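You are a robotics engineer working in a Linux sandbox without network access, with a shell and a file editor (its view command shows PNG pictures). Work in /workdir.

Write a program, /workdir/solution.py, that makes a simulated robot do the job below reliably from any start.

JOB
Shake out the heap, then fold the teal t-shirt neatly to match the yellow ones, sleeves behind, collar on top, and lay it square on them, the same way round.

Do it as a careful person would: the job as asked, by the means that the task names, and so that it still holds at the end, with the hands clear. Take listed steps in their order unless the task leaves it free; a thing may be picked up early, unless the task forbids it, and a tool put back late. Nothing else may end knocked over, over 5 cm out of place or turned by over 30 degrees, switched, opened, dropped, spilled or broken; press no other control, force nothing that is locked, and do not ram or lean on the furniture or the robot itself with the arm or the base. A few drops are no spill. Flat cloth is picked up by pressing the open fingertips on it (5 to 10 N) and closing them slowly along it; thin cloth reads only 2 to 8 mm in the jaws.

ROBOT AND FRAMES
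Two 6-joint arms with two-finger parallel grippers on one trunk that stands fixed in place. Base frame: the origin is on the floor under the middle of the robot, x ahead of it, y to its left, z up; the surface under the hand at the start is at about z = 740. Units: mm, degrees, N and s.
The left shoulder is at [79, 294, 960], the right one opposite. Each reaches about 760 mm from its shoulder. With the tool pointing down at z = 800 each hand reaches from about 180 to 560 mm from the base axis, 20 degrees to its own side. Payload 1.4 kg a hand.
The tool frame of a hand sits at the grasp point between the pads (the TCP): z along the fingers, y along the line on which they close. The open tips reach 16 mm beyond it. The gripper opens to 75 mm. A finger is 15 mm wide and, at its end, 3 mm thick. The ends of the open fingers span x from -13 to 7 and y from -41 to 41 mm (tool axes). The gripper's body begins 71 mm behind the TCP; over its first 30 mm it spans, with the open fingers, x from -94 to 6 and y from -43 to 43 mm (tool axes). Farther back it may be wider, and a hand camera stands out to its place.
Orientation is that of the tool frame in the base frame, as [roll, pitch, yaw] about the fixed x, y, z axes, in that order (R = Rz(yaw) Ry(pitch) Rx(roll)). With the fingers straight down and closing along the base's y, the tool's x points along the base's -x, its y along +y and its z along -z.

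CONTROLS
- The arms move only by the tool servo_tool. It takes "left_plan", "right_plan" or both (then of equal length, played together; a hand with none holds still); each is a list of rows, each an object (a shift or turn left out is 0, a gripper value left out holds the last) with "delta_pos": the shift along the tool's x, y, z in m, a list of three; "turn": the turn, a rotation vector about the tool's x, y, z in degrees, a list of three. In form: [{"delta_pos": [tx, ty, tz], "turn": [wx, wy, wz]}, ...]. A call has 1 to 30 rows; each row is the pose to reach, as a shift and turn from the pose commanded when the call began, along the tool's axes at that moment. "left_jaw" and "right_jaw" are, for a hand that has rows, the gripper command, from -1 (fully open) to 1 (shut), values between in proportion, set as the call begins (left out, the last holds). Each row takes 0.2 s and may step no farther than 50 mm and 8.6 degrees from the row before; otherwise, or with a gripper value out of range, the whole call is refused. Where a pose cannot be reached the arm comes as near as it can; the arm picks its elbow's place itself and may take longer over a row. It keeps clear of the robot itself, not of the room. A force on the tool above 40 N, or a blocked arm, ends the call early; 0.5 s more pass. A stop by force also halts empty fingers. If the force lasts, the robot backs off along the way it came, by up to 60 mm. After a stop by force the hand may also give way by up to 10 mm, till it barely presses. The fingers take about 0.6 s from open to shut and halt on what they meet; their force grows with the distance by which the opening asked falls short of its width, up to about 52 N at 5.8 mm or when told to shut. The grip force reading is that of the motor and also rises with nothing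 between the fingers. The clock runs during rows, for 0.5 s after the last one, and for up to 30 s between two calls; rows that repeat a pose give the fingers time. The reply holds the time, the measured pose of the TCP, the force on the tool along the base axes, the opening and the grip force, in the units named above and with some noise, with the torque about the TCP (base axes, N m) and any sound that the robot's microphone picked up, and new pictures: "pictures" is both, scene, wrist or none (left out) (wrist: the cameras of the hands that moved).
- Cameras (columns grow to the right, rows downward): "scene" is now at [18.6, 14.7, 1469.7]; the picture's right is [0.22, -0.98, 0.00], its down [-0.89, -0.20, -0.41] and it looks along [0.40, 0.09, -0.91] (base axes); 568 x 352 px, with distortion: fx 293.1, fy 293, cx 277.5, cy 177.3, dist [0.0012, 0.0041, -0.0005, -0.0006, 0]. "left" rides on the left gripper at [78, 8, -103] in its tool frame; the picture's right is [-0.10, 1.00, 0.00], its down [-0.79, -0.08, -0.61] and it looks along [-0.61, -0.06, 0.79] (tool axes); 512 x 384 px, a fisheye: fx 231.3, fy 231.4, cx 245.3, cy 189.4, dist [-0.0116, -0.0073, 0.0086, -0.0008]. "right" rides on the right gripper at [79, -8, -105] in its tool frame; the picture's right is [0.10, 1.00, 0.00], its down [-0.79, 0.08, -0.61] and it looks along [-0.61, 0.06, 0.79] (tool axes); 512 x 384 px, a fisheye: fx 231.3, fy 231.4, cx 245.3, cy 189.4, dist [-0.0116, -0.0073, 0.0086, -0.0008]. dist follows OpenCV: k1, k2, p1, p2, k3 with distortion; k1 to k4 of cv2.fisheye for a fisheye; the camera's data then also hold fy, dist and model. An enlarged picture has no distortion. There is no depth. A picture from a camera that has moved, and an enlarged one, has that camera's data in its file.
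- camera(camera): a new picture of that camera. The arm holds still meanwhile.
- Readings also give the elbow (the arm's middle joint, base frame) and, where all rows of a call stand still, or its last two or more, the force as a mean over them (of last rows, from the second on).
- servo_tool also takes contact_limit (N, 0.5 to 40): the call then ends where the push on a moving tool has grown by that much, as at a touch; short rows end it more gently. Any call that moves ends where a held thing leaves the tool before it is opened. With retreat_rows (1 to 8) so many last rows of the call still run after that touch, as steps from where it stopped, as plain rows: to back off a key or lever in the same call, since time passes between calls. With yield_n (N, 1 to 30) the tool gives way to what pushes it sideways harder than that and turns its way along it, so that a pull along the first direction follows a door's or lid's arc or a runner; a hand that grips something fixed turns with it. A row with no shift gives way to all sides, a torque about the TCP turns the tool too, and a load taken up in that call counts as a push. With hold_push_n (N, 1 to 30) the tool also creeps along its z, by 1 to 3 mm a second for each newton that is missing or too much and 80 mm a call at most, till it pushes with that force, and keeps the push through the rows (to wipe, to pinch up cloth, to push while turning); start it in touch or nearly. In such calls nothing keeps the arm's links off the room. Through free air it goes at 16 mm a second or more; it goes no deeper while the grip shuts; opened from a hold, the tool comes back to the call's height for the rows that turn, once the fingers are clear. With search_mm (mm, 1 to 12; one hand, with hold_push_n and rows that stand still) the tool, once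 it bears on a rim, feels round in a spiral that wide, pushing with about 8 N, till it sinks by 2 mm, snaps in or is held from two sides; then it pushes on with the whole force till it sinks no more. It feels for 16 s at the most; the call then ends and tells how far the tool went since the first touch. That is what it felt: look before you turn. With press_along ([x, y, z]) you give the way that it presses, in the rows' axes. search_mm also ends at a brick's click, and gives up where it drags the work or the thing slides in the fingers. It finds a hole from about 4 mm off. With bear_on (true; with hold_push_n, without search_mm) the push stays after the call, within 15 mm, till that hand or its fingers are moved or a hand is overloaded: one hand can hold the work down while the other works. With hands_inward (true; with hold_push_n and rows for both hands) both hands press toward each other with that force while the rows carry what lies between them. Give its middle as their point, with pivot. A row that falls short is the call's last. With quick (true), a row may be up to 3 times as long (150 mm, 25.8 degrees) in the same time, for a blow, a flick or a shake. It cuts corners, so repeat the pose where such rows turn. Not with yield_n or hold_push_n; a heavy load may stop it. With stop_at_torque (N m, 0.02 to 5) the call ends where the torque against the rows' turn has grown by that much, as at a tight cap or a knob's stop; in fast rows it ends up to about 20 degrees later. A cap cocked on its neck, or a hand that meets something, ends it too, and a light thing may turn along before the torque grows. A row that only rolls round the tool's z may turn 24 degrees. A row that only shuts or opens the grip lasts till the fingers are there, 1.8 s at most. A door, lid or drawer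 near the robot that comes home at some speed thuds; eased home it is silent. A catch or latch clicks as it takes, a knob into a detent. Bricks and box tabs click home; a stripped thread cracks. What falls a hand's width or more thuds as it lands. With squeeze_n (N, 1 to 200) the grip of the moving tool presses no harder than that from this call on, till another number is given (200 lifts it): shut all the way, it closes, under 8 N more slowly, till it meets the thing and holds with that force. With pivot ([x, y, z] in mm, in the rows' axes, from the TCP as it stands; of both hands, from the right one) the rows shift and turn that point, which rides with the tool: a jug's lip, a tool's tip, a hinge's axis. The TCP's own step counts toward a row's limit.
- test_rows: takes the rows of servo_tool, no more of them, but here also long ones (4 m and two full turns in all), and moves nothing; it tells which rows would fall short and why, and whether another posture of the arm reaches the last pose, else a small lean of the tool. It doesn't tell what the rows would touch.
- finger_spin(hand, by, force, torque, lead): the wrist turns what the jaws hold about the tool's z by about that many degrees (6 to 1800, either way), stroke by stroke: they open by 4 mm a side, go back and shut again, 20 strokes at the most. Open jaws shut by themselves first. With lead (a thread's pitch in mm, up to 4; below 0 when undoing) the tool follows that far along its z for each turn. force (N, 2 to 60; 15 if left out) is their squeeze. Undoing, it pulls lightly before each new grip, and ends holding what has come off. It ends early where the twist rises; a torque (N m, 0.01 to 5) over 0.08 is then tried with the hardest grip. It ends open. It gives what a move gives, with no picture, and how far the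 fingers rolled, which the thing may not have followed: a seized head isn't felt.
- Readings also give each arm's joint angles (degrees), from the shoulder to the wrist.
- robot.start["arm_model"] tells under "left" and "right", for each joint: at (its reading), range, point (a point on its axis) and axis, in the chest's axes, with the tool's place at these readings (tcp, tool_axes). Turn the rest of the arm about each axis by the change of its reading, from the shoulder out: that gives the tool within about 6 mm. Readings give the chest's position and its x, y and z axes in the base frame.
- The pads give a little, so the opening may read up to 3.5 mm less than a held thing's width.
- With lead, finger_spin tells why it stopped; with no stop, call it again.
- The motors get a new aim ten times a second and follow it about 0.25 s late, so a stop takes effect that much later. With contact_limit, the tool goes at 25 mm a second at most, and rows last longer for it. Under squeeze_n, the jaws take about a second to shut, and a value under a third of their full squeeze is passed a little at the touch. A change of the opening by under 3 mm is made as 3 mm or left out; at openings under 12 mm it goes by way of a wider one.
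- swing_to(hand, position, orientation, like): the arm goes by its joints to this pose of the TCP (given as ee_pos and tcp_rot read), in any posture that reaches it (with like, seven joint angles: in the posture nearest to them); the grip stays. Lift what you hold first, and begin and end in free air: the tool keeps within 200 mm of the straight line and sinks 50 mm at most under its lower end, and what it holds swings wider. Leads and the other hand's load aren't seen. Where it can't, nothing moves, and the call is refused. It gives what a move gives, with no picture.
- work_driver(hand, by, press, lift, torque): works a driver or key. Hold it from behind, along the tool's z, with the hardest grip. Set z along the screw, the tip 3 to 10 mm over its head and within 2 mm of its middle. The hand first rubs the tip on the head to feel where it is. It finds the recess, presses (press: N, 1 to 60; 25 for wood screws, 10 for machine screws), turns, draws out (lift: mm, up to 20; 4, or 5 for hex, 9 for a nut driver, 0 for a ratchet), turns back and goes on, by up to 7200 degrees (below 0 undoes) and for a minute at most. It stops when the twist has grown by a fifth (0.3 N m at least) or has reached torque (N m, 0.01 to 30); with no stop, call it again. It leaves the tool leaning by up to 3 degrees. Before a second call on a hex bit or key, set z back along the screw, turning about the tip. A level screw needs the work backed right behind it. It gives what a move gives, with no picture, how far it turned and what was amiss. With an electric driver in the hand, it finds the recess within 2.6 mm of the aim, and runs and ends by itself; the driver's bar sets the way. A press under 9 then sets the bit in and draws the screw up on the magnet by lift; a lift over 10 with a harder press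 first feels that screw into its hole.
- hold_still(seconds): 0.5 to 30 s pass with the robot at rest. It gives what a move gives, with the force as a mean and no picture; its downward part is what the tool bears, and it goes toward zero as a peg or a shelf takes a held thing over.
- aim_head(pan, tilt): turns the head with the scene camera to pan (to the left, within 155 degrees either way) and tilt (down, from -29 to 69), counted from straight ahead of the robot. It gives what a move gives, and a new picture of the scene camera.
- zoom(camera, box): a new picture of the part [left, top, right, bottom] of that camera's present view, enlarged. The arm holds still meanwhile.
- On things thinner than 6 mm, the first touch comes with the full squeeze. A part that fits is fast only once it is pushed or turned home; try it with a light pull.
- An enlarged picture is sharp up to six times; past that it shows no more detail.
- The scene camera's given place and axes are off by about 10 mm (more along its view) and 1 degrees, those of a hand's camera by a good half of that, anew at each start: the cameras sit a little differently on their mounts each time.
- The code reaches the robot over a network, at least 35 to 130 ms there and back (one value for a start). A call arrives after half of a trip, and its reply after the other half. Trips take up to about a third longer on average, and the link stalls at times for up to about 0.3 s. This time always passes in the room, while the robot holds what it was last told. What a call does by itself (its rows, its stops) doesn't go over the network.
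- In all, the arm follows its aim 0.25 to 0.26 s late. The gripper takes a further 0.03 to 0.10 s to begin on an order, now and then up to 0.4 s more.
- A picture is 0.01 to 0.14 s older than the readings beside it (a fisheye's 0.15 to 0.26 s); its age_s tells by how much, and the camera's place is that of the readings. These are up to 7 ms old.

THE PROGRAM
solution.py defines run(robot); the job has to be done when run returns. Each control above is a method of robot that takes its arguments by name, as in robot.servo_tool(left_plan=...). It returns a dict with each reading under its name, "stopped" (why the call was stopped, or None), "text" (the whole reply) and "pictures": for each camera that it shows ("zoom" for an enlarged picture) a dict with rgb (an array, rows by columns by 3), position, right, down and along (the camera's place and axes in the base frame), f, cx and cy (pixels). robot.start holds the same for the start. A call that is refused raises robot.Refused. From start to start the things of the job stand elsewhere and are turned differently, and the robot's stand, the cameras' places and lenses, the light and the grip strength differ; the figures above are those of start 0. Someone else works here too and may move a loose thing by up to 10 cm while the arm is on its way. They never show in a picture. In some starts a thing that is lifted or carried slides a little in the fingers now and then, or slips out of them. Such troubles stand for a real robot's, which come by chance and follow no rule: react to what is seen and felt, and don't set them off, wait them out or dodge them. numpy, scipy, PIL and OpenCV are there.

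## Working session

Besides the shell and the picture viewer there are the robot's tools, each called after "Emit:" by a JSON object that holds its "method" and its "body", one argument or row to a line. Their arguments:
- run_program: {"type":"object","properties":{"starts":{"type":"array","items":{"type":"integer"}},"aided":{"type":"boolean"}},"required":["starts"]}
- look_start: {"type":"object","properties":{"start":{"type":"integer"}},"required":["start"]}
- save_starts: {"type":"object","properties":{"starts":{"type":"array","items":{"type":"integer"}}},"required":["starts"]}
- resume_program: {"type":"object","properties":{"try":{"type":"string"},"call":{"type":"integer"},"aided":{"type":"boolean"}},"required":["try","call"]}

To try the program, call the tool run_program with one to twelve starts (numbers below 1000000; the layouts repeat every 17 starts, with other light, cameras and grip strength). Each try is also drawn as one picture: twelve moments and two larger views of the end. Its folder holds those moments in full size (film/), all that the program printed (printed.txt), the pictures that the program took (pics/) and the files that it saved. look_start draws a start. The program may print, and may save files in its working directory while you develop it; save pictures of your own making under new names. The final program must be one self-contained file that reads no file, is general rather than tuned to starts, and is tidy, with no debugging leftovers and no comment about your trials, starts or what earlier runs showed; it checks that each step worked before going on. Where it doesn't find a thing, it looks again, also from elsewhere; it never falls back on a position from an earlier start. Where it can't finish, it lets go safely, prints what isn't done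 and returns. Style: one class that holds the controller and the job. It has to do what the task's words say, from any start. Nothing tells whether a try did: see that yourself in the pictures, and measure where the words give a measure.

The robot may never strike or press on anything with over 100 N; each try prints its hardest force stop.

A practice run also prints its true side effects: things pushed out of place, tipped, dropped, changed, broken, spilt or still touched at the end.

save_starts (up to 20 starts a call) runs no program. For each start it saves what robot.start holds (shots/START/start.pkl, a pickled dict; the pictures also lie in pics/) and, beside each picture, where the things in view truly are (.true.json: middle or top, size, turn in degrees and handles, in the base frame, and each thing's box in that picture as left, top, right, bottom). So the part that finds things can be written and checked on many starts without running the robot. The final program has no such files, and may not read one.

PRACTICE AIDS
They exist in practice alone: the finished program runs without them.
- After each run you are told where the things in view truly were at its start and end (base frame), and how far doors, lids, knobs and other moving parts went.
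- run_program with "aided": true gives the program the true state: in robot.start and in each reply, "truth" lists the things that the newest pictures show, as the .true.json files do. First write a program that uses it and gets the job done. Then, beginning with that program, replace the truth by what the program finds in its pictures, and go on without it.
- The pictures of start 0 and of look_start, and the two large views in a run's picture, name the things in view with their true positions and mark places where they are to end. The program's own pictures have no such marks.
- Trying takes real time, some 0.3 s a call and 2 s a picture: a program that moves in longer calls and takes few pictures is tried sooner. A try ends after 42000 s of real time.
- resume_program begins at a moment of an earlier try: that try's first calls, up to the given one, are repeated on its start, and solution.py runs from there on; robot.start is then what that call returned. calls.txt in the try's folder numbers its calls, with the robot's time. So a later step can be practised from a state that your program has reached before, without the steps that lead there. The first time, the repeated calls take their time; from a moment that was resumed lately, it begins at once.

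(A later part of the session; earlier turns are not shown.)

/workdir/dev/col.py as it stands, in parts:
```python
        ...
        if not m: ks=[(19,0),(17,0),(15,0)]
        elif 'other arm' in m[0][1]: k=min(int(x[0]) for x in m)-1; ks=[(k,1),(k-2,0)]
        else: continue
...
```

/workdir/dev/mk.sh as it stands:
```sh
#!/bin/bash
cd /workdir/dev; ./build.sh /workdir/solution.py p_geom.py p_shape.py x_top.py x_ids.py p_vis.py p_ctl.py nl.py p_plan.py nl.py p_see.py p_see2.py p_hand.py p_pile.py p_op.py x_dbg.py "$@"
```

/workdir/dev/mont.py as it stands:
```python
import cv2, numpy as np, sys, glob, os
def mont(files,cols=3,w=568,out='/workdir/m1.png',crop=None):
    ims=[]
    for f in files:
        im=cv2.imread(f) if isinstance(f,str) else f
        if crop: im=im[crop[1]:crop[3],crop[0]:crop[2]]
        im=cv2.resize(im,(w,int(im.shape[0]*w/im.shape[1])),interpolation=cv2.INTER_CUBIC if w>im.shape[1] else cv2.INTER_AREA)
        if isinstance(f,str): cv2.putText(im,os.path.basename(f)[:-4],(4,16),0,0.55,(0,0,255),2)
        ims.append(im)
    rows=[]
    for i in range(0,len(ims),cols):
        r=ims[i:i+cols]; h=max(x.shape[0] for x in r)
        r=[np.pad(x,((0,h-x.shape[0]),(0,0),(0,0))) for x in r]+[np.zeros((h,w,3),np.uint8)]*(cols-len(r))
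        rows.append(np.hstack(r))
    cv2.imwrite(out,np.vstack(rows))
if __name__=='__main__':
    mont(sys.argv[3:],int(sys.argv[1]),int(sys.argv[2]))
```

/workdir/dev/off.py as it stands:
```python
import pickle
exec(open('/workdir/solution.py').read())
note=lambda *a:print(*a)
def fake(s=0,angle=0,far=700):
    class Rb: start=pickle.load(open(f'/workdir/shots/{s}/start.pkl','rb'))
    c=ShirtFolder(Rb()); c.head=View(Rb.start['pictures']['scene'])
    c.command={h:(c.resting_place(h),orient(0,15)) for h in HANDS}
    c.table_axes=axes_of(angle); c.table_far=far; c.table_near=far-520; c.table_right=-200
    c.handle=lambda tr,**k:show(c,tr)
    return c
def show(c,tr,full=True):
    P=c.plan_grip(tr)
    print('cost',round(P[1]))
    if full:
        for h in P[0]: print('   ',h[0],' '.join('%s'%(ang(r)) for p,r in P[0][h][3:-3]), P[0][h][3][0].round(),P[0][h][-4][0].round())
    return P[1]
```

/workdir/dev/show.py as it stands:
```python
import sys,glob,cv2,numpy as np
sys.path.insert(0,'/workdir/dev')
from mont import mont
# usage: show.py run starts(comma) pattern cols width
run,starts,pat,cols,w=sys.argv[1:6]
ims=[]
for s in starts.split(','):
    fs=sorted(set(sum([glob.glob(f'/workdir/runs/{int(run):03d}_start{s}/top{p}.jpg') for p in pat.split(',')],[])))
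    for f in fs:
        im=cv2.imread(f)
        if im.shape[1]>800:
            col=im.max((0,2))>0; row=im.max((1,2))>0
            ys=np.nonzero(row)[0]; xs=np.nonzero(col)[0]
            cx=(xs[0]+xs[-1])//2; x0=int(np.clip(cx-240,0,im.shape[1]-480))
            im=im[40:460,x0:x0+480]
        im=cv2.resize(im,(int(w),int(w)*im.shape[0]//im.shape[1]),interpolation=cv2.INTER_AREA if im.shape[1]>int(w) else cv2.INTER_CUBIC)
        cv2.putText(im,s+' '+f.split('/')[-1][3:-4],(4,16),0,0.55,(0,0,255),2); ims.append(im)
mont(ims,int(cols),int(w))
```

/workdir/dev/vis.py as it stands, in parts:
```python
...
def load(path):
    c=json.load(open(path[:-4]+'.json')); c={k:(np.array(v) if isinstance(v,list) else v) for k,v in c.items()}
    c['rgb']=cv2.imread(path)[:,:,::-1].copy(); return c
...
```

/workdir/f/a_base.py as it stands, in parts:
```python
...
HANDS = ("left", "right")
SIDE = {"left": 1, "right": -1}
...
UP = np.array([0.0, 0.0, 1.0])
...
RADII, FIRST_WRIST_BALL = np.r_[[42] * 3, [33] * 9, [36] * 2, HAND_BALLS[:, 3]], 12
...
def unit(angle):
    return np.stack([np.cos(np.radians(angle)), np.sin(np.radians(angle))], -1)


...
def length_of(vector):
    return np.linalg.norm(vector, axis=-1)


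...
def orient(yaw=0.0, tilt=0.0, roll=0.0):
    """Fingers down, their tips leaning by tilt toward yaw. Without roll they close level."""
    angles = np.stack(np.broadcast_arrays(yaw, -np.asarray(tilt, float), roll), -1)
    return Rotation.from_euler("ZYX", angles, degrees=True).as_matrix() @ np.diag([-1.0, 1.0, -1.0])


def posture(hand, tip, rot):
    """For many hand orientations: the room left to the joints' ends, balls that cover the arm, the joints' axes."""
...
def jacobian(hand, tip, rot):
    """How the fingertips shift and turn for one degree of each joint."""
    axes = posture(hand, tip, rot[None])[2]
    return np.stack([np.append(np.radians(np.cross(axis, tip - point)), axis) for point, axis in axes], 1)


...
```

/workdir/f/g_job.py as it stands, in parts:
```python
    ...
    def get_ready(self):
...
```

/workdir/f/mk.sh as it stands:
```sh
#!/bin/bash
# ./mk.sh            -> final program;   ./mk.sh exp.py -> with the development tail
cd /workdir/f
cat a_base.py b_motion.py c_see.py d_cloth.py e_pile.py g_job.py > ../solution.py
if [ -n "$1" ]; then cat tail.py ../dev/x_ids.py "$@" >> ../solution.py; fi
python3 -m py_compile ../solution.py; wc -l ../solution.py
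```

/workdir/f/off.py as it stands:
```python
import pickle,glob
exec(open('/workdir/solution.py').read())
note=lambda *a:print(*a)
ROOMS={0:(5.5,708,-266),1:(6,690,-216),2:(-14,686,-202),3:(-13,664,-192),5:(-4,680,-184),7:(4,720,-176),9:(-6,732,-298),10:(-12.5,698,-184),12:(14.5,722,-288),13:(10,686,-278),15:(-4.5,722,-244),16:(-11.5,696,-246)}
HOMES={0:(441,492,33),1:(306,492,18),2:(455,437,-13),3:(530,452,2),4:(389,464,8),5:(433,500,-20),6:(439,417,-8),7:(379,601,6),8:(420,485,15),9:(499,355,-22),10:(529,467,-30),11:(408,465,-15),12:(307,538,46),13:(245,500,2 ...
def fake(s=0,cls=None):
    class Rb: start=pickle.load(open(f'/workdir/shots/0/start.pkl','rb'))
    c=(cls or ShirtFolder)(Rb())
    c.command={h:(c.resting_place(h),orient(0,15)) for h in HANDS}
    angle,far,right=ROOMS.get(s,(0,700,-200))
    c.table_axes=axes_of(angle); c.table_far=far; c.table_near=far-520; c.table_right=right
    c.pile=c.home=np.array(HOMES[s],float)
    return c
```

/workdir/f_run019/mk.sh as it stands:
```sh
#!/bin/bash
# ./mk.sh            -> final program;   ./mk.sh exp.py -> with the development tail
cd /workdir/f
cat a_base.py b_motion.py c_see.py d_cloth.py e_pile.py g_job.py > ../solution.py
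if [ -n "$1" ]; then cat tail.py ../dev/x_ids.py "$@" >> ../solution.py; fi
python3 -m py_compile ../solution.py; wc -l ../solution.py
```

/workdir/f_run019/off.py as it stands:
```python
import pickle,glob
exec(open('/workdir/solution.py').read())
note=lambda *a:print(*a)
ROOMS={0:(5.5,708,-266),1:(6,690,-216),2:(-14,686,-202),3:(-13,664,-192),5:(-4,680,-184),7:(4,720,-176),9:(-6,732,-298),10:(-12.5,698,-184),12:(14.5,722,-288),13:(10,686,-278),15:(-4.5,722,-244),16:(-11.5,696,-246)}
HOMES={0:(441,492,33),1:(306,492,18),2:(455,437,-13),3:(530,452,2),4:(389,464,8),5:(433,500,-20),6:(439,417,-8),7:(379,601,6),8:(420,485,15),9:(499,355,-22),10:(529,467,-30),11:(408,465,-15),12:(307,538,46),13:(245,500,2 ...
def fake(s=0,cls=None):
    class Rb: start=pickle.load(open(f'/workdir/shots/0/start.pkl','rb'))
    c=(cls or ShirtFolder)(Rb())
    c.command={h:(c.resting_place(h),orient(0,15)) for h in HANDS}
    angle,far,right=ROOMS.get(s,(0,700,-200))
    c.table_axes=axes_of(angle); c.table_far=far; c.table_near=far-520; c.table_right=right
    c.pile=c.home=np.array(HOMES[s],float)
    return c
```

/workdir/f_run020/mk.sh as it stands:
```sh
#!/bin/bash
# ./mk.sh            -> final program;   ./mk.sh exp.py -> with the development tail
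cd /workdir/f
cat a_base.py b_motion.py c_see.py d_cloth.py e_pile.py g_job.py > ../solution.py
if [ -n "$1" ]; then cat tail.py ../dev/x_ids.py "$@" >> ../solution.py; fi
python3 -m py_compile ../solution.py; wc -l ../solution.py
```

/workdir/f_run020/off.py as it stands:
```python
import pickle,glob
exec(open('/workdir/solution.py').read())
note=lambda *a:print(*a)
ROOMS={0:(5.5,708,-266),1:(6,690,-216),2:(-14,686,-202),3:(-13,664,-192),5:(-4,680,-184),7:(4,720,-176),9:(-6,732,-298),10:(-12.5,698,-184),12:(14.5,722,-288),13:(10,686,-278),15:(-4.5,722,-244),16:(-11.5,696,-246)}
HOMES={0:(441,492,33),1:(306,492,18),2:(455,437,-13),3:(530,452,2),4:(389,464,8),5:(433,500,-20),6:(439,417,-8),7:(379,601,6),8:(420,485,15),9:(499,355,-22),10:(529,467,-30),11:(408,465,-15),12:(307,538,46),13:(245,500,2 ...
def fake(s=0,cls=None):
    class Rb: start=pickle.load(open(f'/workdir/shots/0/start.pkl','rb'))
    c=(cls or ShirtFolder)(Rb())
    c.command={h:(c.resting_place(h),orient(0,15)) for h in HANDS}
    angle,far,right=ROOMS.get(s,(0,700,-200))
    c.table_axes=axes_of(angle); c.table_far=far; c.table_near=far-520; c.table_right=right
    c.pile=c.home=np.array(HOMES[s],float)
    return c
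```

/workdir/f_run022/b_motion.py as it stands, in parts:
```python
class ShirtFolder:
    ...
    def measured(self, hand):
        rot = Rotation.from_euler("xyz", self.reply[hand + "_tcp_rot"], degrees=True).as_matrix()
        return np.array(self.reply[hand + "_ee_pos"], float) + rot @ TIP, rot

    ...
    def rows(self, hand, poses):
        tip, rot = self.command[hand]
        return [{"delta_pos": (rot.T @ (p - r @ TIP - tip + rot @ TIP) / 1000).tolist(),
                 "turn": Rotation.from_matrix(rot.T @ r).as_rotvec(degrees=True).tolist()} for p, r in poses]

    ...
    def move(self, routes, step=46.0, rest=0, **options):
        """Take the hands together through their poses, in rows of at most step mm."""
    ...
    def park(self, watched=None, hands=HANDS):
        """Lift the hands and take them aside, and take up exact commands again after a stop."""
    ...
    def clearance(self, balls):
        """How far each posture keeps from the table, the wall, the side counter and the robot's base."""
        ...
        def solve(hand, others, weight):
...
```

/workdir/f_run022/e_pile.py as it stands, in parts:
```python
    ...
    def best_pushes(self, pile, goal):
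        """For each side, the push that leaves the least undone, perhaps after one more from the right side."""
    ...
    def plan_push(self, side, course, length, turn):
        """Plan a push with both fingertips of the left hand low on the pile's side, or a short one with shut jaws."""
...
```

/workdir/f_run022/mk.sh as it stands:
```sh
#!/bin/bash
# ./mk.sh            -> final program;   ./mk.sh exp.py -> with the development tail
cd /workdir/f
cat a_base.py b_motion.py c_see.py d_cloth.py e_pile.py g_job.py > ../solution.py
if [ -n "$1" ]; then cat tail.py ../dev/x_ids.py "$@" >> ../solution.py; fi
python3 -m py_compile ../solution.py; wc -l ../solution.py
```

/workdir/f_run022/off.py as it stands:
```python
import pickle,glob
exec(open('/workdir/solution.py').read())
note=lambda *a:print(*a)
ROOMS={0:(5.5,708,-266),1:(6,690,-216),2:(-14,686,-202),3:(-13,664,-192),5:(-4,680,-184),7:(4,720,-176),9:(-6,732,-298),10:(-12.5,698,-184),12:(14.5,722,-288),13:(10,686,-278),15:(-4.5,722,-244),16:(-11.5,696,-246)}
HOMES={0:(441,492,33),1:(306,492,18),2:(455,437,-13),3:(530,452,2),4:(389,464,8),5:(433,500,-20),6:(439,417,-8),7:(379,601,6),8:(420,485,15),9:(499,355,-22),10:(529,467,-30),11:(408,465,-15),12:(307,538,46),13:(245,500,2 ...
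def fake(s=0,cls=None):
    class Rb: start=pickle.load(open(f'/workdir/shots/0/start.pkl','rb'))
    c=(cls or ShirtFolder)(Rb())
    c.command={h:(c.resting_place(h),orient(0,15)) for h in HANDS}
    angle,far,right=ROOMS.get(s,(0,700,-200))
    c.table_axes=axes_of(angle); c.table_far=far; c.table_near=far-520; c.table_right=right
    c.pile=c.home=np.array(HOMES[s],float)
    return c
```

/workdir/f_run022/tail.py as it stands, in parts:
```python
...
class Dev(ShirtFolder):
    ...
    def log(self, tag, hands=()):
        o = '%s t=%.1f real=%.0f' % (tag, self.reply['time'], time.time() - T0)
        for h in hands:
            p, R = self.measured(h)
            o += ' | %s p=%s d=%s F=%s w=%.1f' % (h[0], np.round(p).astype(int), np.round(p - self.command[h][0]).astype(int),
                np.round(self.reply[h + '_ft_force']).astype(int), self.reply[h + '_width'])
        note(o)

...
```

```bash
cd /workdir/f; cat > x23.py <<'E'


def run(robot):
    import pickle
    c = Dev(robot)
    c.get_ready()
    rng = np.random.default_rng(int(abs(c.home[0]) * 10))
    # ---- the robot's own check of arm against arm
    samples = []
    while len(samples) < 130:
        mid = np.r_[rng.uniform(360, 460), rng.uniform(-150, 330), rng.uniform(750, 1120)]
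        turn = rng.uniform(-100, -40) if rng.random() < .75 else rng.uniform(-40, 100)
        o = {h: orient(rng.uniform(-30, 90), rng.uniform(-20, 45), rng.uniform(-40, 40)) for h in HANDS}
        spans = np.arange(400, 115, -10.)
        poses = {h: [(mid + SIDE[h] * s / 2 * np.r_[unit(turn + 90), 0], o[h]) for s in spans] for h in HANDS}
        ok = [i for i in range(len(spans)) if all(posture(h, poses[h][i][0], o[h][None])[0][0] > 4 and c.clearance(posture(h, poses[h][i][0], o[h][None])[1])[0] > 15 for h in HANDS)]
        def gap(i):
            a, b = (posture(h, poses[h][i][0], o[h][None])[1][0] for h in HANDS)
            return (length_of(a[:, None] - b) - RADII[:, None] - RADII).min()
        if len(ok) < 5 or ok[-1] - ok[0] != len(ok) - 1 or gap(ok[0]) < 45 or gap(ok[-1]) > 40:
            continue
        poses = {h: [poses[h][i] for i in ok] for h in HANDS}
        try:
            text = robot.test_rows(**{h + '_plan': c.rows(h, poses[h]) for h in HANDS})['text']
        except robot.Refused as e:
            text = 'REFUSED ' + str(e)
        samples.append((poses, text))
    pickle.dump(samples, open('meet.pkl', 'wb'))
    c.log('tested')
    # ---- friction
    data = []
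    def go(pose, step=16):
        c.move({'left': [pose]}, step=step)
        data.append((c.command['left'], c.measured('left'), c.reply['left_joint angles'], c.reply['left_ft_force']))
    c.pile = np.array([445., 260, 7])
    for k in range(2):
        _, side, *push = c.best_pushes(c.pile, c.home)[0]
        poses = c.plan_push(side, *push)[1]
        c.move({'left': poses[:2]})
        for tip, rot in poses[3:-4]:
            go((tip + 75 * UP, rot))
        c.move({'left': [(tip + 150 * UP, rot)]})
        c.park()
    tip, rot = poses[3]
    c.move({'left': poses[:2]})
    for k in range(40):
        go((tip + [0, 60, 110] + rng.uniform(-1, 1, 3) * [60, 60, 30], Rotation.from_rotvec(rng.uniform(-8, 8, 3), degrees=True).as_matrix() @ rot))
    c.park()
    pickle.dump(data, open('fric.pkl', 'wb'))
    c.log('done')
E
./mk.sh x23.py
```

```text
1572 ../solution.py
```

Emit:
{"method": "run_program", "body": {
  "starts": [2040,2047,2053,2054,1027,2050],
  "aided": true
}}

```text
start 2040: the program ran to its end; ended at 155 s after 208 calls; force stops 0; side effects: none; picture: runs/023_start2040/film.png
truly, at the start (base frame, mm): teal t-shirt middle [461.0, 77.0, 742.0], its own corners (two of the hem, then the upper outer ends) [[220.0, 230.0, 742.0], [239.0, -102.0, 742.0], [589.0, -169.0, 743.0], [561.0, 335.0, 743.0]], the middle of its top edge [663.0, 88.0, 742.0], 100% lying open; folded yellow t-shirt middle [441.0, 492.0, 771.0], turned -57.0 degrees; folded yellow t-shirt middle [448.0, 497.0, 750.0], turned -60.0 degrees
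truly, at the end (base frame, mm): teal t-shirt middle [461.0, 77.0, 742.0], its own corners (two of the hem, then the upper outer ends) [[220.0, 230.0, 742.0], [239.0, -102.0, 742.0], [589.0, -169.0, 743.0], [561.0, 335.0, 743.0]], the middle of its top edge [663.0, 88.0, 742.0], 100% lying open; folded yellow t-shirt middle [441.0, 492.0, 771.0], turned -57.0 degrees; folded yellow t-shirt middle [448.0, 497.0, 750.0], turned -60.0 degrees; tea towel middle [-61.0, 650.0, 913.0], its own corners [[116.0, 552.0, 911.0], [113.0, 556.0, 913.0], [107.0, 555.0, 914.0], [102.0, 554.0, 916.0]], 27% lying open
truly, parts that move: blender speed dial turns from 0 (shut) to 120 (open) degrees: 0 at the start, 0 to 0 on the way, 0 at the end

start 2047: the program crashed; ended at 153 s after 214 calls; force stops 0; side effects: none; picture: runs/023_start2047/film.png
truly, at the start (base frame, mm): teal t-shirt middle [480.0, 156.0, 742.0], its own corners (two of the hem, then the upper outer ends) [[244.0, 317.0, 742.0], [252.0, -16.0, 742.0], [600.0, -93.0, 743.0], [588.0, 411.0, 743.0]], the middle of its top edge [682.0, 161.0, 742.0], 100% lying open; folded yellow t-shirt middle [379.0, 601.0, 771.0], turned -85.0 degrees; folded yellow t-shirt middle [389.0, 606.0, 750.0], turned -87.0 degrees
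truly, at the end (base frame, mm): teal t-shirt middle [480.0, 156.0, 742.0], its own corners (two of the hem, then the upper outer ends) [[244.0, 317.0, 742.0], [252.0, -16.0, 742.0], [600.0, -93.0, 743.0], [588.0, 411.0, 743.0]], the middle of its top edge [682.0, 161.0, 742.0], 100% lying open; folded yellow t-shirt middle [379.0, 601.0, 771.0], turned -85.0 degrees; folded yellow t-shirt middle [389.0, 606.0, 750.0], turned -87.0 degrees; tea towel middle [-36.0, 743.0, 913.0], its own corners [[137.0, 640.0, 911.0], [135.0, 644.0, 913.0], [128.0, 643.0, 914.0], [124.0, 643.0, 916.0]], 27% lying open
Traceback (most recent call last):
  File "solution.py", line 1570, in run
    c.park()
    ~~~~~~^^
  File "solution.py", line 388, in park
    self.move(self.plan(tracks)[0])
    ~~~~~~~~~^^^^^^^^^^^^^^^^^^^^^^
  File "solution.py", line 1421, in move
    super().move(routes, *a, **k)
    ~~~~~~~~~~~~^^^^^^^^^^^^^^^^^
  File "solution.py", line 346, in move
    self.play({hand: paths[hand] + [last[hand]] * rest for hand in routes}, **options)
    ~~~~~~~~~^^^^^^^^^^^^^^^^^^^^^^^^^^^^^^^^^^^^^^^^^^^^^^^^^^^^^^^^^^^^^^^^^^^^^^^^^
  File "solution.py", line 1387, in play
    super().play(paths, opening, **options)
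    ~~~~~~~~~~~~^^^^^^^^^^^^^^^^^^^^^^^^^^^
  File "solution.py", line 324, in play
    raise RuntimeError(stopped or "a hand could not reach its place")
RuntimeError: a hand could not reach its place

start 2053: the program crashed; ended at 81 s after 170 calls; force stops 0; side effects: none; picture: runs/023_start2053/film.png
truly, at the start (base frame, mm): teal t-shirt middle [432.0, 109.0, 742.0], its own corners (two of the hem, then the upper outer ends) [[181.0, 243.0, 742.0], [224.0, -87.0, 742.0], [579.0, -127.0, 743.0], [513.0, 374.0, 743.0]], the middle of its top edge [633.0, 135.0, 742.0], 100% lying open; folded yellow t-shirt middle [245.0, 500.0, 771.0], turned -70.0 degrees; folded yellow t-shirt middle [253.0, 514.0, 750.0], turned -73.0 degrees
truly, at the end (base frame, mm): teal t-shirt middle [432.0, 109.0, 742.0], its own corners (two of the hem, then the upper outer ends) [[181.0, 243.0, 742.0], [224.0, -87.0, 742.0], [579.0, -127.0, 743.0], [513.0, 374.0, 743.0]], the middle of its top edge [633.0, 135.0, 742.0], 100% lying open; folded yellow t-shirt middle [245.0, 500.0, 771.0], turned -70.0 degrees; folded yellow t-shirt middle [253.0, 514.0, 750.0], turned -73.0 degrees
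Traceback (most recent call last):
  File "solution.py", line 1569, in run
    go((tip + [0, 60, 110] + rng.uniform(-1, 1, 3) * [60, 60, 30], Rotation.from_rotvec(rng.uniform(-8, 8, 3), degrees=True).as_matrix() @ rot))
    ~~^^^^^^^^^^^^^^^^^^^^^^^^^^^^^^^^^^^^^^^^^^^^^^^^^^^^^^^^^^^^^^^^^^^^^^^^^^^^^^^^^^^^^^^^^^^^^^^^^^^^^^^^^^^^^^^^^^^^^^^^^^^^^^^^^^^^^^^^^^
  File "solution.py", line 1555, in go
    c.move({'left': [pose]}, step=step)
    ~~~~~~^^^^^^^^^^^^^^^^^^^^^^^^^^^^^
  File "solution.py", line 1421, in move
    super().move(routes, *a, **k)
    ~~~~~~~~~~~~^^^^^^^^^^^^^^^^^
  File "solution.py", line 346, in move
    self.play({hand: paths[hand] + [last[hand]] * rest for hand in routes}, **options)
    ~~~~~~~~~^^^^^^^^^^^^^^^^^^^^^^^^^^^^^^^^^^^^^^^^^^^^^^^^^^^^^^^^^^^^^^^^^^^^^^^^^
  File "solution.py", line 1387, in play
    super().play(paths, opening, **options)
    ~~~~~~~~~~~~^^^^^^^^^^^^^^^^^^^^^^^^^^^
  File "solution.py", line 324, in play
    raise RuntimeError(stopped or "a hand could not reach its place")
RuntimeError: stopped in row 4 (left hand): the arm was blocked (forearm on something outside); the commanded pose is now the measured one

start 2054: the program ran to its end; ended at 154 s after 209 calls; force stops 0; side effects: none; picture: runs/023_start2054/film.png
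truly, at the start (base frame, mm): teal t-shirt middle [474.0, 26.0, 742.0], its own corners (two of the hem, then the upper outer ends) [[235.0, 183.0, 742.0], [249.0, -150.0, 742.0], [599.0, -221.0, 743.0], [578.0, 283.0, 743.0]], the middle of its top edge [676.0, 34.0, 742.0], 100% lying open; folded yellow t-shirt middle [429.0, 460.0, 771.0], turned -55.0 degrees; folded yellow t-shirt middle [434.0, 466.0, 750.0], turned -58.0 degrees
truly, at the end (base frame, mm): teal t-shirt middle [474.0, 26.0, 742.0], its own corners (two of the hem, then the upper outer ends) [[235.0, 183.0, 742.0], [249.0, -150.0, 742.0], [599.0, -221.0, 743.0], [578.0, 283.0, 743.0]], the middle of its top edge [676.0, 34.0, 742.0], 100% lying open; folded yellow t-shirt middle [429.0, 460.0, 771.0], turned -55.0 degrees; folded yellow t-shirt middle [434.0, 466.0, 750.0], turned -58.0 degrees; tea towel middle [-2.0, 636.0, 913.0], its own corners [[165.0, 523.0, 911.0], [163.0, 527.0, 913.0], [156.0, 526.0, 914.0], [152.0, 526.0, 916.0]], 27% lying open; washing basket middle [468.0, 821.0, 782.0], turned -90.0 degrees; blender speed dial middle [57.0, 855.0, 995.0], turned to 0.0 degrees (shut 0.0, open 120.0)
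truly, parts that move: blender speed dial turns from 0 (shut) to 120 (open) degrees: 0 at the start, 0 to 0 on the way, 0 at the end

start 1027: the program ran to its end; ended at 144 s after 214 calls; force stops 0; side effects: none; picture: runs/023_start1027/film.png
truly, at the start (base frame, mm): teal t-shirt middle [480.0, 156.0, 742.0], its own corners (two of the hem, then the upper outer ends) [[244.0, 317.0, 742.0], [252.0, -16.0, 742.0], [600.0, -93.0, 743.0], [588.0, 411.0, 743.0]], the middle of its top edge [682.0, 161.0, 742.0], 100% lying open; folded yellow t-shirt middle [379.0, 601.0, 771.0], turned -84.0 degrees; folded yellow t-shirt middle [389.0, 606.0, 750.0], turned -87.0 degrees
truly, at the end (base frame, mm): teal t-shirt middle [480.0, 156.0, 742.0], its own corners (two of the hem, then the upper outer ends) [[244.0, 317.0, 742.0], [252.0, -16.0, 742.0], [600.0, -93.0, 743.0], [588.0, 411.0, 743.0]], the middle of its top edge [682.0, 161.0, 742.0], 100% lying open; folded yellow t-shirt middle [379.0, 601.0, 771.0], turned -84.0 degrees; folded yellow t-shirt middle [389.0, 606.0, 750.0], turned -87.0 degrees; tea towel middle [-37.0, 743.0, 913.0], its own corners [[137.0, 640.0, 911.0], [135.0, 644.0, 913.0], [128.0, 643.0, 914.0], [123.0, 643.0, 916.0]], 27% lying open

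start 2050: the program ran to its end; ended at 132 s after 207 calls; force stops 0; side effects: none; picture: runs/023_start2050/film.png
truly, at the start (base frame, mm): teal t-shirt middle [436.0, -10.0, 742.0], its own corners (two of the hem, then the upper outer ends) [[247.0, 204.0, 742.0], [173.0, -121.0, 742.0], [491.0, -282.0, 743.0], [604.0, 210.0, 743.0]], the middle of its top edge [633.0, -55.0, 742.0], 100% lying open; folded yellow t-shirt middle [530.0, 466.0, 771.0], turned -120.0 degrees; folded yellow t-shirt middle [539.0, 465.0, 750.0], turned -122.0 degrees
truly, at the end (base frame, mm): teal t-shirt middle [436.0, -10.0, 742.0], its own corners (two of the hem, then the upper outer ends) [[247.0, 204.0, 742.0], [173.0, -121.0, 742.0], [491.0, -282.0, 743.0], [604.0, 210.0, 743.0]], the middle of its top edge [633.0, -55.0, 742.0], 100% lying open; tea towel middle [155.0, 720.0, 913.0], its own corners [[291.0, 571.0, 911.0], [290.0, 576.0, 913.0], [284.0, 576.0, 914.0], [279.0, 578.0, 916.0]], 27% lying open; folded yellow t-shirt middle [530.0, 466.0, 771.0], turned -120.0 degrees; folded yellow t-shirt middle [539.0, 465.0, 750.0], turned -122.0 degrees
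truly, parts that move: top kitchen unit drawer slides from 0 (shut) to 475 (open) mm: 0 at the start, 0 to 0 on the way, 0 at the end
```

```bash
cd /workdir/f; ./mk.sh none.py; grep SHORT ../runs/023_start2047/log.txt | cut -c1-300; cat > o14.py <<'E'
exec(open('off.py').read())
S=[s for f in glob.glob('../runs/023_start*/meet.pkl') for s in pickle.load(open(f,'rb'))]
print(len(S))
for p,t in S[:6]: print(len(p['left']),t[:700],'\n')
E
python3 o14.py
```

```text
1523 ../solution.py
SHORT None ['left hand out of reach, approached as far as the arm can: row 1 (row 1: joint 4 at its end (1 is at the shoulder); short by 15.0 mm and 5.0 degrees)']
SHORT None ['left hand out of reach, approached as far as the arm can: row 12 (row 12: joint 6 at its end (1 is at the shoulder); short by 30.0 mm and 0.0 degrees)']
780
22 every row is in reach 

29 every row is in reach 

28 every row is in reach 

29 every row is in reach 

26 every row is in reach 

29 every row is in reach 
```

```bash
cd /workdir/f; cat > o14.py <<'E'
exec(open('off.py').read())
import collections
S=[s for f in glob.glob('../runs/023_start*/meet.pkl') for s in pickle.load(open(f,'rb'))]
C=collections.Counter(re.sub(r'[\d.]+','#',t)[:200] for p,t in S)
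for k,v in C.most_common(8): print(v,k)
print(sum('other arm' in t for p,t in S))
E
python3 o14.py
```

```text
650 every row is in reach
76 left hand would fall short: row # (row #: the arm would meet the other arm; short by # mm and # degrees; another posture of the arm reaches the last pose)
22 right hand would fall short: row # (row #: the arm would meet the other arm; short by # mm and # degrees; another posture of the arm reaches the last pose)
3 right hand would fall short: row # (row #: the arm would meet the robot's body; short by # mm and # degrees; another posture of the arm reaches the last pose)
3 left hand would fall short: row # (row #: the arm would meet the other arm; short by # mm and # degrees; another posture of the arm reaches the last pose)
right hand would fall short: row #, #, #, #, 
3 right hand would fall short: row #, # (row #: the arm would meet the robot's body; short by # mm and # degrees; another posture of the arm reaches the last pose)
2 right hand would fall short: row #, #, #, #, #, #, #, #, #, #, #, #, #, #, #, # (row #: the arm would meet the robot's body; short by # mm and # degrees; another posture of the arm reaches the last po
2 right hand would fall short: row #, #, # (row #: the arm would meet the robot's body; short by # mm and # degrees; another posture of the arm reaches the last pose)
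107
```

```bash
cd /workdir/f; cat > o15.py <<'E'
exec(open('off.py').read())
np.set_printoptions(precision=2)
def twist(a,b): return np.r_[b[0]-a[0],Rotation.from_matrix(b[1]@a[1].T).as_rotvec(degrees=True)]
for f in sorted(glob.glob('../runs/023_start*/fric.pkl')):
    D=pickle.load(open(f,'rb'))
    lag=np.array([np.linalg.solve(jacobian('left',*m),twist(m,c)) for c,m,q,F in D])
    mv=np.array([np.linalg.solve((jacobian('left',*a[1])+jacobian('left',*b[1]))/2,twist(a[1],b[1])) for a,b in zip(D,D[1:])])
    lag=lag[1:]
    print(f,len(D))
    for j in range(6):
        p,n=lag[mv[:,j]>1,j],lag[mv[:,j]<-1,j]
        print('  j',j+1,'pos %.2f±%.2f (%d)  neg %.2f±%.2f (%d)'%(p.mean(),p.std(),len(p),n.mean(),n.std(),len(n)))
    if '2054' in f or '1027' in f:
        for i in range(16): print(mv[i],lag[i],(D[i+1][1][0]-D[i+1][0][0]).round())
print(jacobian('left',*D[3][1]))
E
python3 o15.py
```

```text
../runs/023_start1027/fric.pkl 62
  j 1 pos -0.22±0.74 (36)  neg -1.06±0.56 (18)
  j 2 pos 9.66±5.73 (18)  neg 2.39±4.36 (36)
  j 3 pos -5.40±7.15 (39)  neg -15.07±9.27 (21)
  j 4 pos 8.14±4.42 (23)  neg 2.14±3.88 (38)
  j 5 pos -0.73±1.01 (18)  neg -2.78±0.93 (15)
  j 6 pos 0.10±0.92 (35)  neg -2.13±0.70 (21)
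[ 1.8  -3.52 11.16 -4.71 -0.68  2.51] [ 0.24 -1.78  0.53 -1.07 -0.77  0.7 ] [ -8.  -1. -10.]
[ 4.04 -9.01 16.33 -8.46 -0.61  4.03] [ 0.18 -1.72  0.71 -1.03 -0.75  0.7 ] [-6. -1. -9.]
[ 3.75 -6.05 10.63 -5.65 -0.57  3.85] [ 0.24 -1.88  1.1  -1.05 -0.7   0.73] [-4. -3. -8.]
[ 4.33 -5.52  9.11 -4.74 -0.52  4.44] [ 0.2  -1.61  0.96 -1.04 -0.69  0.67] [-4. -3. -7.]
[ 4.76 -4.43  7.59 -4.33 -0.42  4.77] [ 0.24 -1.7   0.81 -0.81 -0.75  0.82] [-4. -3. -8.]
[ 5.28 -4.09  6.06 -3.54 -0.34  5.48] [ 0.3  -1.47  0.86 -0.89 -0.83  0.83] [-3. -4. -6.]
[ 5.86 -3.26  4.88 -3.27 -0.39  5.97] [ 0.3  -1.4   0.88 -0.87 -0.74  0.91] [-2. -4. -5.]
[ 6.16 -2.44  3.77 -2.92 -0.11  6.36] [ 0.46 -1.45  0.8  -0.85 -0.8   1.09] [-1. -5. -6.]
[ 6.63 -1.9   2.35 -2.32 -0.13  6.79] [ 0.5  -1.25  0.93 -1.1  -0.63  1.22] [-1. -5. -4.]
[ 6.94 -0.53  1.19 -2.35 -0.03  7.14] [ 0.43 -1.57  1.   -0.98 -0.34  1.18] [-0. -4. -6.]
[-59.13  52.33 -91.76  53.47   5.38 -59.36] [-0.41  1.32 -1.47  0.98 -1.27 -1.14] [ 0. -0.  2.]
[ 1.91 -2.98  9.52 -4.   -1.    0.84] [ 0.11 -1.75  0.52 -0.96 -0.66  0.46] [ -7.   0. -10.]
[ 3.86 -9.   16.27 -8.39 -0.59  3.96] [ 0.23 -1.7   0.76 -0.98 -0.67  0.53] [-5. -2. -9.]
[ 3.74 -6.13 10.77 -5.63 -0.51  3.82] [ 0.29 -1.78  1.   -1.01 -0.67  0.58] [-4. -3. -8.]
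[ 4.16 -5.54  9.32 -4.97 -0.52  4.19] [ 0.42 -1.5   0.65 -0.77 -0.67  0.77] [-4. -4. -7.]
[ 4.9  -4.63  7.27 -3.99 -0.38  5.05] [ 0.32 -1.38  0.82 -0.88 -0.76  0.64] [-3. -4. -6.]
../runs/023_start2040/fric.pkl 56
  j 1 pos 0.37±0.49 (30)  neg 0.41±0.60 (17)
  j 2 pos 9.52±5.07 (14)  neg 1.87±2.91 (25)
  j 3 pos -10.53±6.86 (28)  neg -16.29±10.97 (22)
  j 4 pos 16.79±5.96 (20)  neg 10.03±6.84 (25)
  j 5 pos 3.32±2.02 (16)  neg 1.63±1.40 (18)
  j 6 pos 3.22±2.36 (31)  neg 3.02±1.33 (20)
../runs/023_start2050/fric.pkl 56
  j 1 pos 0.08±0.30 (27)  neg -0.25±0.43 (23)
  j 2 pos 6.88±5.13 (23)  neg 1.73±4.06 (25)
  j 3 pos -2.87±4.67 (29)  neg -8.57±6.99 (25)
  j 4 pos 6.80±4.13 (21)  neg 1.37±3.29 (29)
  j 5 pos -0.34±0.87 (15)  neg -2.16±1.13 (25)
  j 6 pos 0.41±0.85 (30)  neg -1.79±0.82 (21)
../runs/023_start2054/fric.pkl 54
  j 1 pos 2.91±2.96 (24)  neg 5.16±1.35 (22)
  j 2 pos 15.73±7.30 (20)  neg 5.74±4.18 (20)
  j 3 pos -13.29±7.53 (19)  neg -24.09±13.83 (27)
  j 4 pos 22.34±7.92 (20)  neg 13.40±7.11 (21)
  j 5 pos -3.13±1.31 (17)  neg -4.33±1.60 (17)
  j 6 pos 4.88±4.12 (25)  neg 6.41±1.33 (24)
[ 2.36 -1.55  9.02 -3.65 -1.17  3.3 ] [ 0.11 -2.28  1.18 -1.45 -0.77  0.91] [ -7.   0. -11.]
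[ 6.65 -1.79  3.   -2.24 -0.26  2.2 ] [ 0.06 -1.55  0.15 -0.49 -0.78  0.54] [ -6.  -0. -10.]
[ 5.97  0.09  0.01 -0.01 -0.48  1.1 ] [ 0.08 -1.39 -0.34 -0.5  -0.49  0.67] [ -8.   0. -10.]
[ 6.1  -0.02 -0.35 -0.27 -0.37  1.29] [-0.03 -0.84 -0.99 -0.03 -0.29  0.59] [-8.  1. -9.]
[ 5.96 -0.03 -0.95 -0.02 -0.09  1.15] [-0.02  0.03 -1.58  0.44 -0.37  0.64] [-7. -0. -6.]
[ 5.79  0.08 -2.39  0.19 -0.16  1.32] [ 0.14  1.1  -1.34  0.98 -0.36  0.52] [-0. -2.  2.]
[-33.7    4.62  -9.24   6.47   2.78 -10.75] [-0.02  0.6   0.19  0.24 -1.51  1.26] [-1. -5.  3.]
[ 2.48 -2.56  8.76 -3.18 -1.24  3.06] [-0.06 -2.14  1.36 -1.7  -0.7   0.64] [-6.  1. -9.]
[ 6.48 -1.07  2.38 -1.99 -0.34  1.66] [ 0.06 -2.16  0.99 -1.01 -0.65  0.8 ] [ -6.  -0. -11.]
[ 5.9   0.05  0.06 -0.52 -0.35  1.24] [ 0.15 -1.97  0.46 -0.53 -0.48  0.79] [ -6.  -1. -12.]
[ 6.11 -0.1  -0.15 -0.12 -0.19  1.53] [ 0.03 -1.33 -0.41 -0.19 -0.46  0.47] [ -7.  -0. -11.]
[ 6.03  0.02 -0.81 -0.06 -0.11  1.08] [-0.03 -0.51 -1.15  0.32 -0.52  0.59] [-6. -1. -8.]
[ 5.86  0.   -2.65  0.34 -0.16  1.13] [ 0.07  0.65 -0.67  0.71 -0.51  0.65] [ 1. -2.  1.]
[-26.4    5.19 -18.67  14.9    4.5   -9.5 ] [  4.39  25.87 -47.64  31.4   -6.5    5.91] [-39. -44. -10.]
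[ -9.22 -15.9   36.38 -21.62   0.19  -5.55] [  5.79   7.74 -16.81  15.87  -4.68   6.69] [-38. -42. -25.]
[ 0.21  3.95 -9.59 -0.67 -0.76  8.58] [  5.52  11.69 -19.93  18.62  -4.18   9.22] [-32. -49.  -6.]
[[ 1.04 -2.36 -4.96 -3.93 -1.14  0.68]
 [ 7.14  0.77  1.61  1.28 -2.78  0.21]
 [-0.   -6.76 -3.04  1.22 -1.2  -0.02]
 [ 0.    0.31  0.31  0.31 -0.93 -0.11]
 [ 0.    0.95  0.95  0.95  0.3   0.25]
 [ 1.   -0.   -0.   -0.    0.19 -0.96]]
```

```bash
cd /workdir; sed -n '/^OP lay_on/,$p' runs/022_start2043/log.txt | sed 's/real=[0-9]* //' | cut -c1-220 | head -60; python3 dev/show.py 022 2043 '*' 4 480
```

```text
OP lay_on_pile {'right': array([315.8, -58.4, 741. ]), 'left': array([415.3,  72.3, 741. ])} {'right': '53/35/0', 'left': '53/-10/0'}
  aim r None q [-0.2  0.2 -0.2  1.1  1.   0.1] shift [ 0.2 -6.2 -2.6]
  aim l None q [-0.   0.3 -0.1  0.4 -1.2 -1.7] shift [ 0.2  3.1 -3.1]
  held t=90.1 | r p=[330 -36 755] d=[15 16 10] F=[0 0 0] w=6.2 | l p=[417  64 747] d=[ 2 -6  1] F=[ 8 -3  0] w=6.0
  carried t=96.1 | r p=[ 265  313 1113] d=[-1 -8 -4] F=[ -4 -12  -7] w=5.5 | l p=[ 415  382 1110] d=[-11  -5  -5] F=[-6 -5 -7] w=5.2
  carried t=101.2 | r p=[377  90 958] d=[-1  3 -8] F=[7 6 1] w=5.2 | l p=[523 150 969] d=[-11   0   3] F=[-13   0  -5] w=5.2
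  carried t=106.4 | r p=[346 326 816] d=[ 6  0 19] F=[ 0 -1  3] w=5.2 | l p=[511 343 806] d=[-3 -8 12] F=[ 0 -1  3] w=4.9
SEE 5 share 0.26 t=114 [(0.3, 836.0, [[516, 297], [527, 240], [443, 287], [446, 240]])]
JUDGE ["the t-shirt is not the pile's size", "the t-shirt's chest is not smooth"] edges [[-97.0, 108.0], [-100.0, 102.0]] extremes [[-109.0, 116.0], [-101.0, 105.0]] pile [442.9 263.8   7.7]
LAID centre [-6  2 12] top 54.0 neck [111   4   1] corners [78 21] [ 81 -37] [ 4 22] [  0 -25] open 0.3
SEE 6 share 0.29 t=116 [(0.3, 836.0, [[516, 297], [527, 240], [443, 287], [446, 240]])]
SEE 7 share 0.29 t=117 [(0.3, 836.0, [[516, 297], [527, 240], [443, 287], [446, 240]])]
  plan 13 l 40/0/0 50/0/-10 60/0/-20 70/0/-40 70/-5/-60
  plan 49 r 60/60/0 60/65/0 60/60/-10 60/60/-20 60/65/-30
  plan 16 l 30/15/0 40/10/-10 50/5/-30 50/0/-50 60/-10/-60
  plan 279 r 40/60/0 40/65/0 50/60/-10 60/60/-20 60/65/-30
OP draw_out {'left': array([580.3, 207.7, 740. ])} {'left': '30/15/0'}
  aim l [-6.1  6.9 -2.4 -0.4  1.5 -0.7] q [0.6 0.1 0.2 1.  0.6 1.1] shift [-6.1  6.9 -2.4]
LETGO
SEE 8 share 0.25 t=150 [(0.3, 836.0, [[496, 309], [508, 254], [424, 297], [429, 249]])]
JUDGE ["the t-shirt is off the pile's edges", "the t-shirt is not the pile's size", "the t-shirt's chest is not smooth"] edges [[-114.0, 88.0], [-88.0, 113.0]] extremes [[-129.0, 94.0], [-90.0, 116.0]] pile [442.9 263.8 
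LAID centre [-4  1 12] top 54.0 neck [113   1   0] corners [79 21] [ 81 -36] [ 6 21] [  2 -27] open 0.3
SEE 9 share 0.29 t=152 [(0.3, 836.0, [[496, 309], [508, 254], [424, 297], [429, 249]])]
SEE 10 share 0.29 t=153 [(0.3, 836.0, [[496, 309], [508, 254], [424, 297], [429, 249]])]
  plan 12 l 50/0/0 60/0/-10 60/0/-20 70/0/-40 70/-5/-60
  plan 227 r 60/60/0 60/65/0 60/60/-10 60/60/-20 60/65/-30
  plan 13 l 50/10/0 60/5/-10 70/0/-20 70/-5/-40 70/-5/-60
  plan 46 r 50/60/0 60/60/-10 60/60/-10 60/60/-20 60/65/-30
OP draw_out {'left': array([557.1, 218.7, 782. ])} {'left': '50/10/0'}
  aim l [ 5.  -0.6  0.7  0.8  1.9 -0.9] q [-0.1  0.2 -0.3  0.4 -0.3  0.8] shift [ 5.  -0.6  0.7]
LETGO
SEE 11 share 0.25 t=184 [(0.3, 836.0, [[474, 321], [486, 266], [401, 309], [407, 261]])]
JUDGE ["the t-shirt is off the pile's edges", "the t-shirt is not the pile's size", 'the collar is not square in the middle'] edges [[-135.0, 67.0], [-74.0, 128.0]] extremes [[-149.0, 75.0], [-76.0, 132.0]] pile [442.9 2
LAID centre [-4  0 12] top 54.0 neck [114  -1   0] corners [79 21] [ 81 -36] [ 5 21] [  2 -27] open 0.3
  plan 1583 l -152/-25/-10 -162/-35/-20 -152/-35/-10 -152/-35/-10 -152/-35/-10 -152/-35/-10 -132/-25/-10 -112/-20/-10 -92/-25/-10
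  plan 59 l 8/5/0 8/20/0 8/40/0 8/45/0 8/45/0 8/40/0 8/25/0 8/20/0 8/20/0
  plan 25 l 88/20/-30 88/15/-30 98/10/-40 98/5/-40 98/5/-40 98/5/-40 98/5/-20 98/10/-10 98/10/-10
  push [  0.   0. 100.   0.] cost 35 opening 0 98/10/-40
  pushing err [-0.2  0.5 -0.1] t=188.7 | l p=[277 242 791] d=[-11  -1  -2] F=[0 2 3] w=0.0
  pushing err [-0.1  0.5 -0.5] t=190.0 | l p=[284 242 753] d=[-4  0 -1] F=[0 1 5] w=0.0
  pushing err [-0.1  0.4 -0.5] t=190.8 | l p=[287 242 754] d=[-1 -1  1] F=[0 2 4] w=0.0
  pushing err [-0.1  0.5 -0.7] t=191.9 | l p=[305 250 751] d=[-9  5 -3] F=[-5 -2  5] w=0.0
SHORT stopped in row 4 (left hand): the force on the tool passed its limit at 51 N (the readings are from after the stop); the commanded pose is now the measured one []
   at t=193.6 | l p=[322 252 747] d=[0 0 0] F=[-5  0  4] w=0.0
LETGO
  plan 1570 l -152/-25/-10 -162/-35/-20 -152/-35/-10 -152/-35/-10 -152/-35/-10 -152/-35/-10 -132/-25/-10 -112/-20/-10 -92/-25/-10
  plan 65 l 8/5/0 8/20/0 8/40/0 8/45/0 8/45/0 8/40/0 8/25/0 8/20/0 8/20/0
  plan 23 l 88/20/-30 88/15/-30 98/10/-40 98/5/-40 98/5/-40 98/5/-40 98/5/-20 98/10/-10 98/10/-10
  push [  0.   0. 100.   0.] cost 33 opening 0 98/10/-40
  pushing err [-0.2  0.6 -0.1] t=202.8 | l p=[269 246 785] d=[-19   4  -8] F=[1 1 1] w=0.0
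  pushing err [-0.1  0.5 -0.4] t=204.0 | l p=[282 243 752] d=[-6  1 -2] F=[2 1 3] w=0.0
  pushing err [-0.1  0.4 -0.5] t=204.8 | l p=[288 241 755] d=[ 0 -1  1] F=[1 3 5] w=0.0
  pushing err [-0.1  0.4 -0.7] t=205.8 | l p=[310 250 754] d=[-4  4  0] F=[-3 -2  5] w=0.0
  pushing err [-0.1  0.3 -1.2] t=207.2 | l p=[344 253 747] d=[-14   1  -7] F=[-3  0  6] w=0.0
  pushing err [-0.1  0.2 -1.5] t=208.3 | l p=[395 258 762] d=[-1  0  3] F=[-4 -1  6] w=0.0
  pushing err [-0.1  0.1 -1.6] t=209.5 | l p=[441 260 766] d=[ 6 -2 11] F=[-5  0  5] w=0.0
  pushing err [-0.5  0.2 -0.5] t=211.0 | l p=[410 258 829] d=[ 4 -1 -3] F=[-1 -1 -3] w=0.0
SEE 12 share 0.25 t=216 [(0.3, 836.0, [[605, 377], [633, 328], [540, 344], [560, 301]])]
STACK [590.5 311.8  25.1] expected [542.  277.2   7.7] home [529.3 447.8   2. ] [([543.0, 322.0], 27.0), ([536.0, 307.0], 20.0)]
HOME centre [-1  0 11] top 54.0 neck [116  -1  -2] corners [80 21] [ 83 -36] [ 7 21] [  6 -26] open 0.3
```

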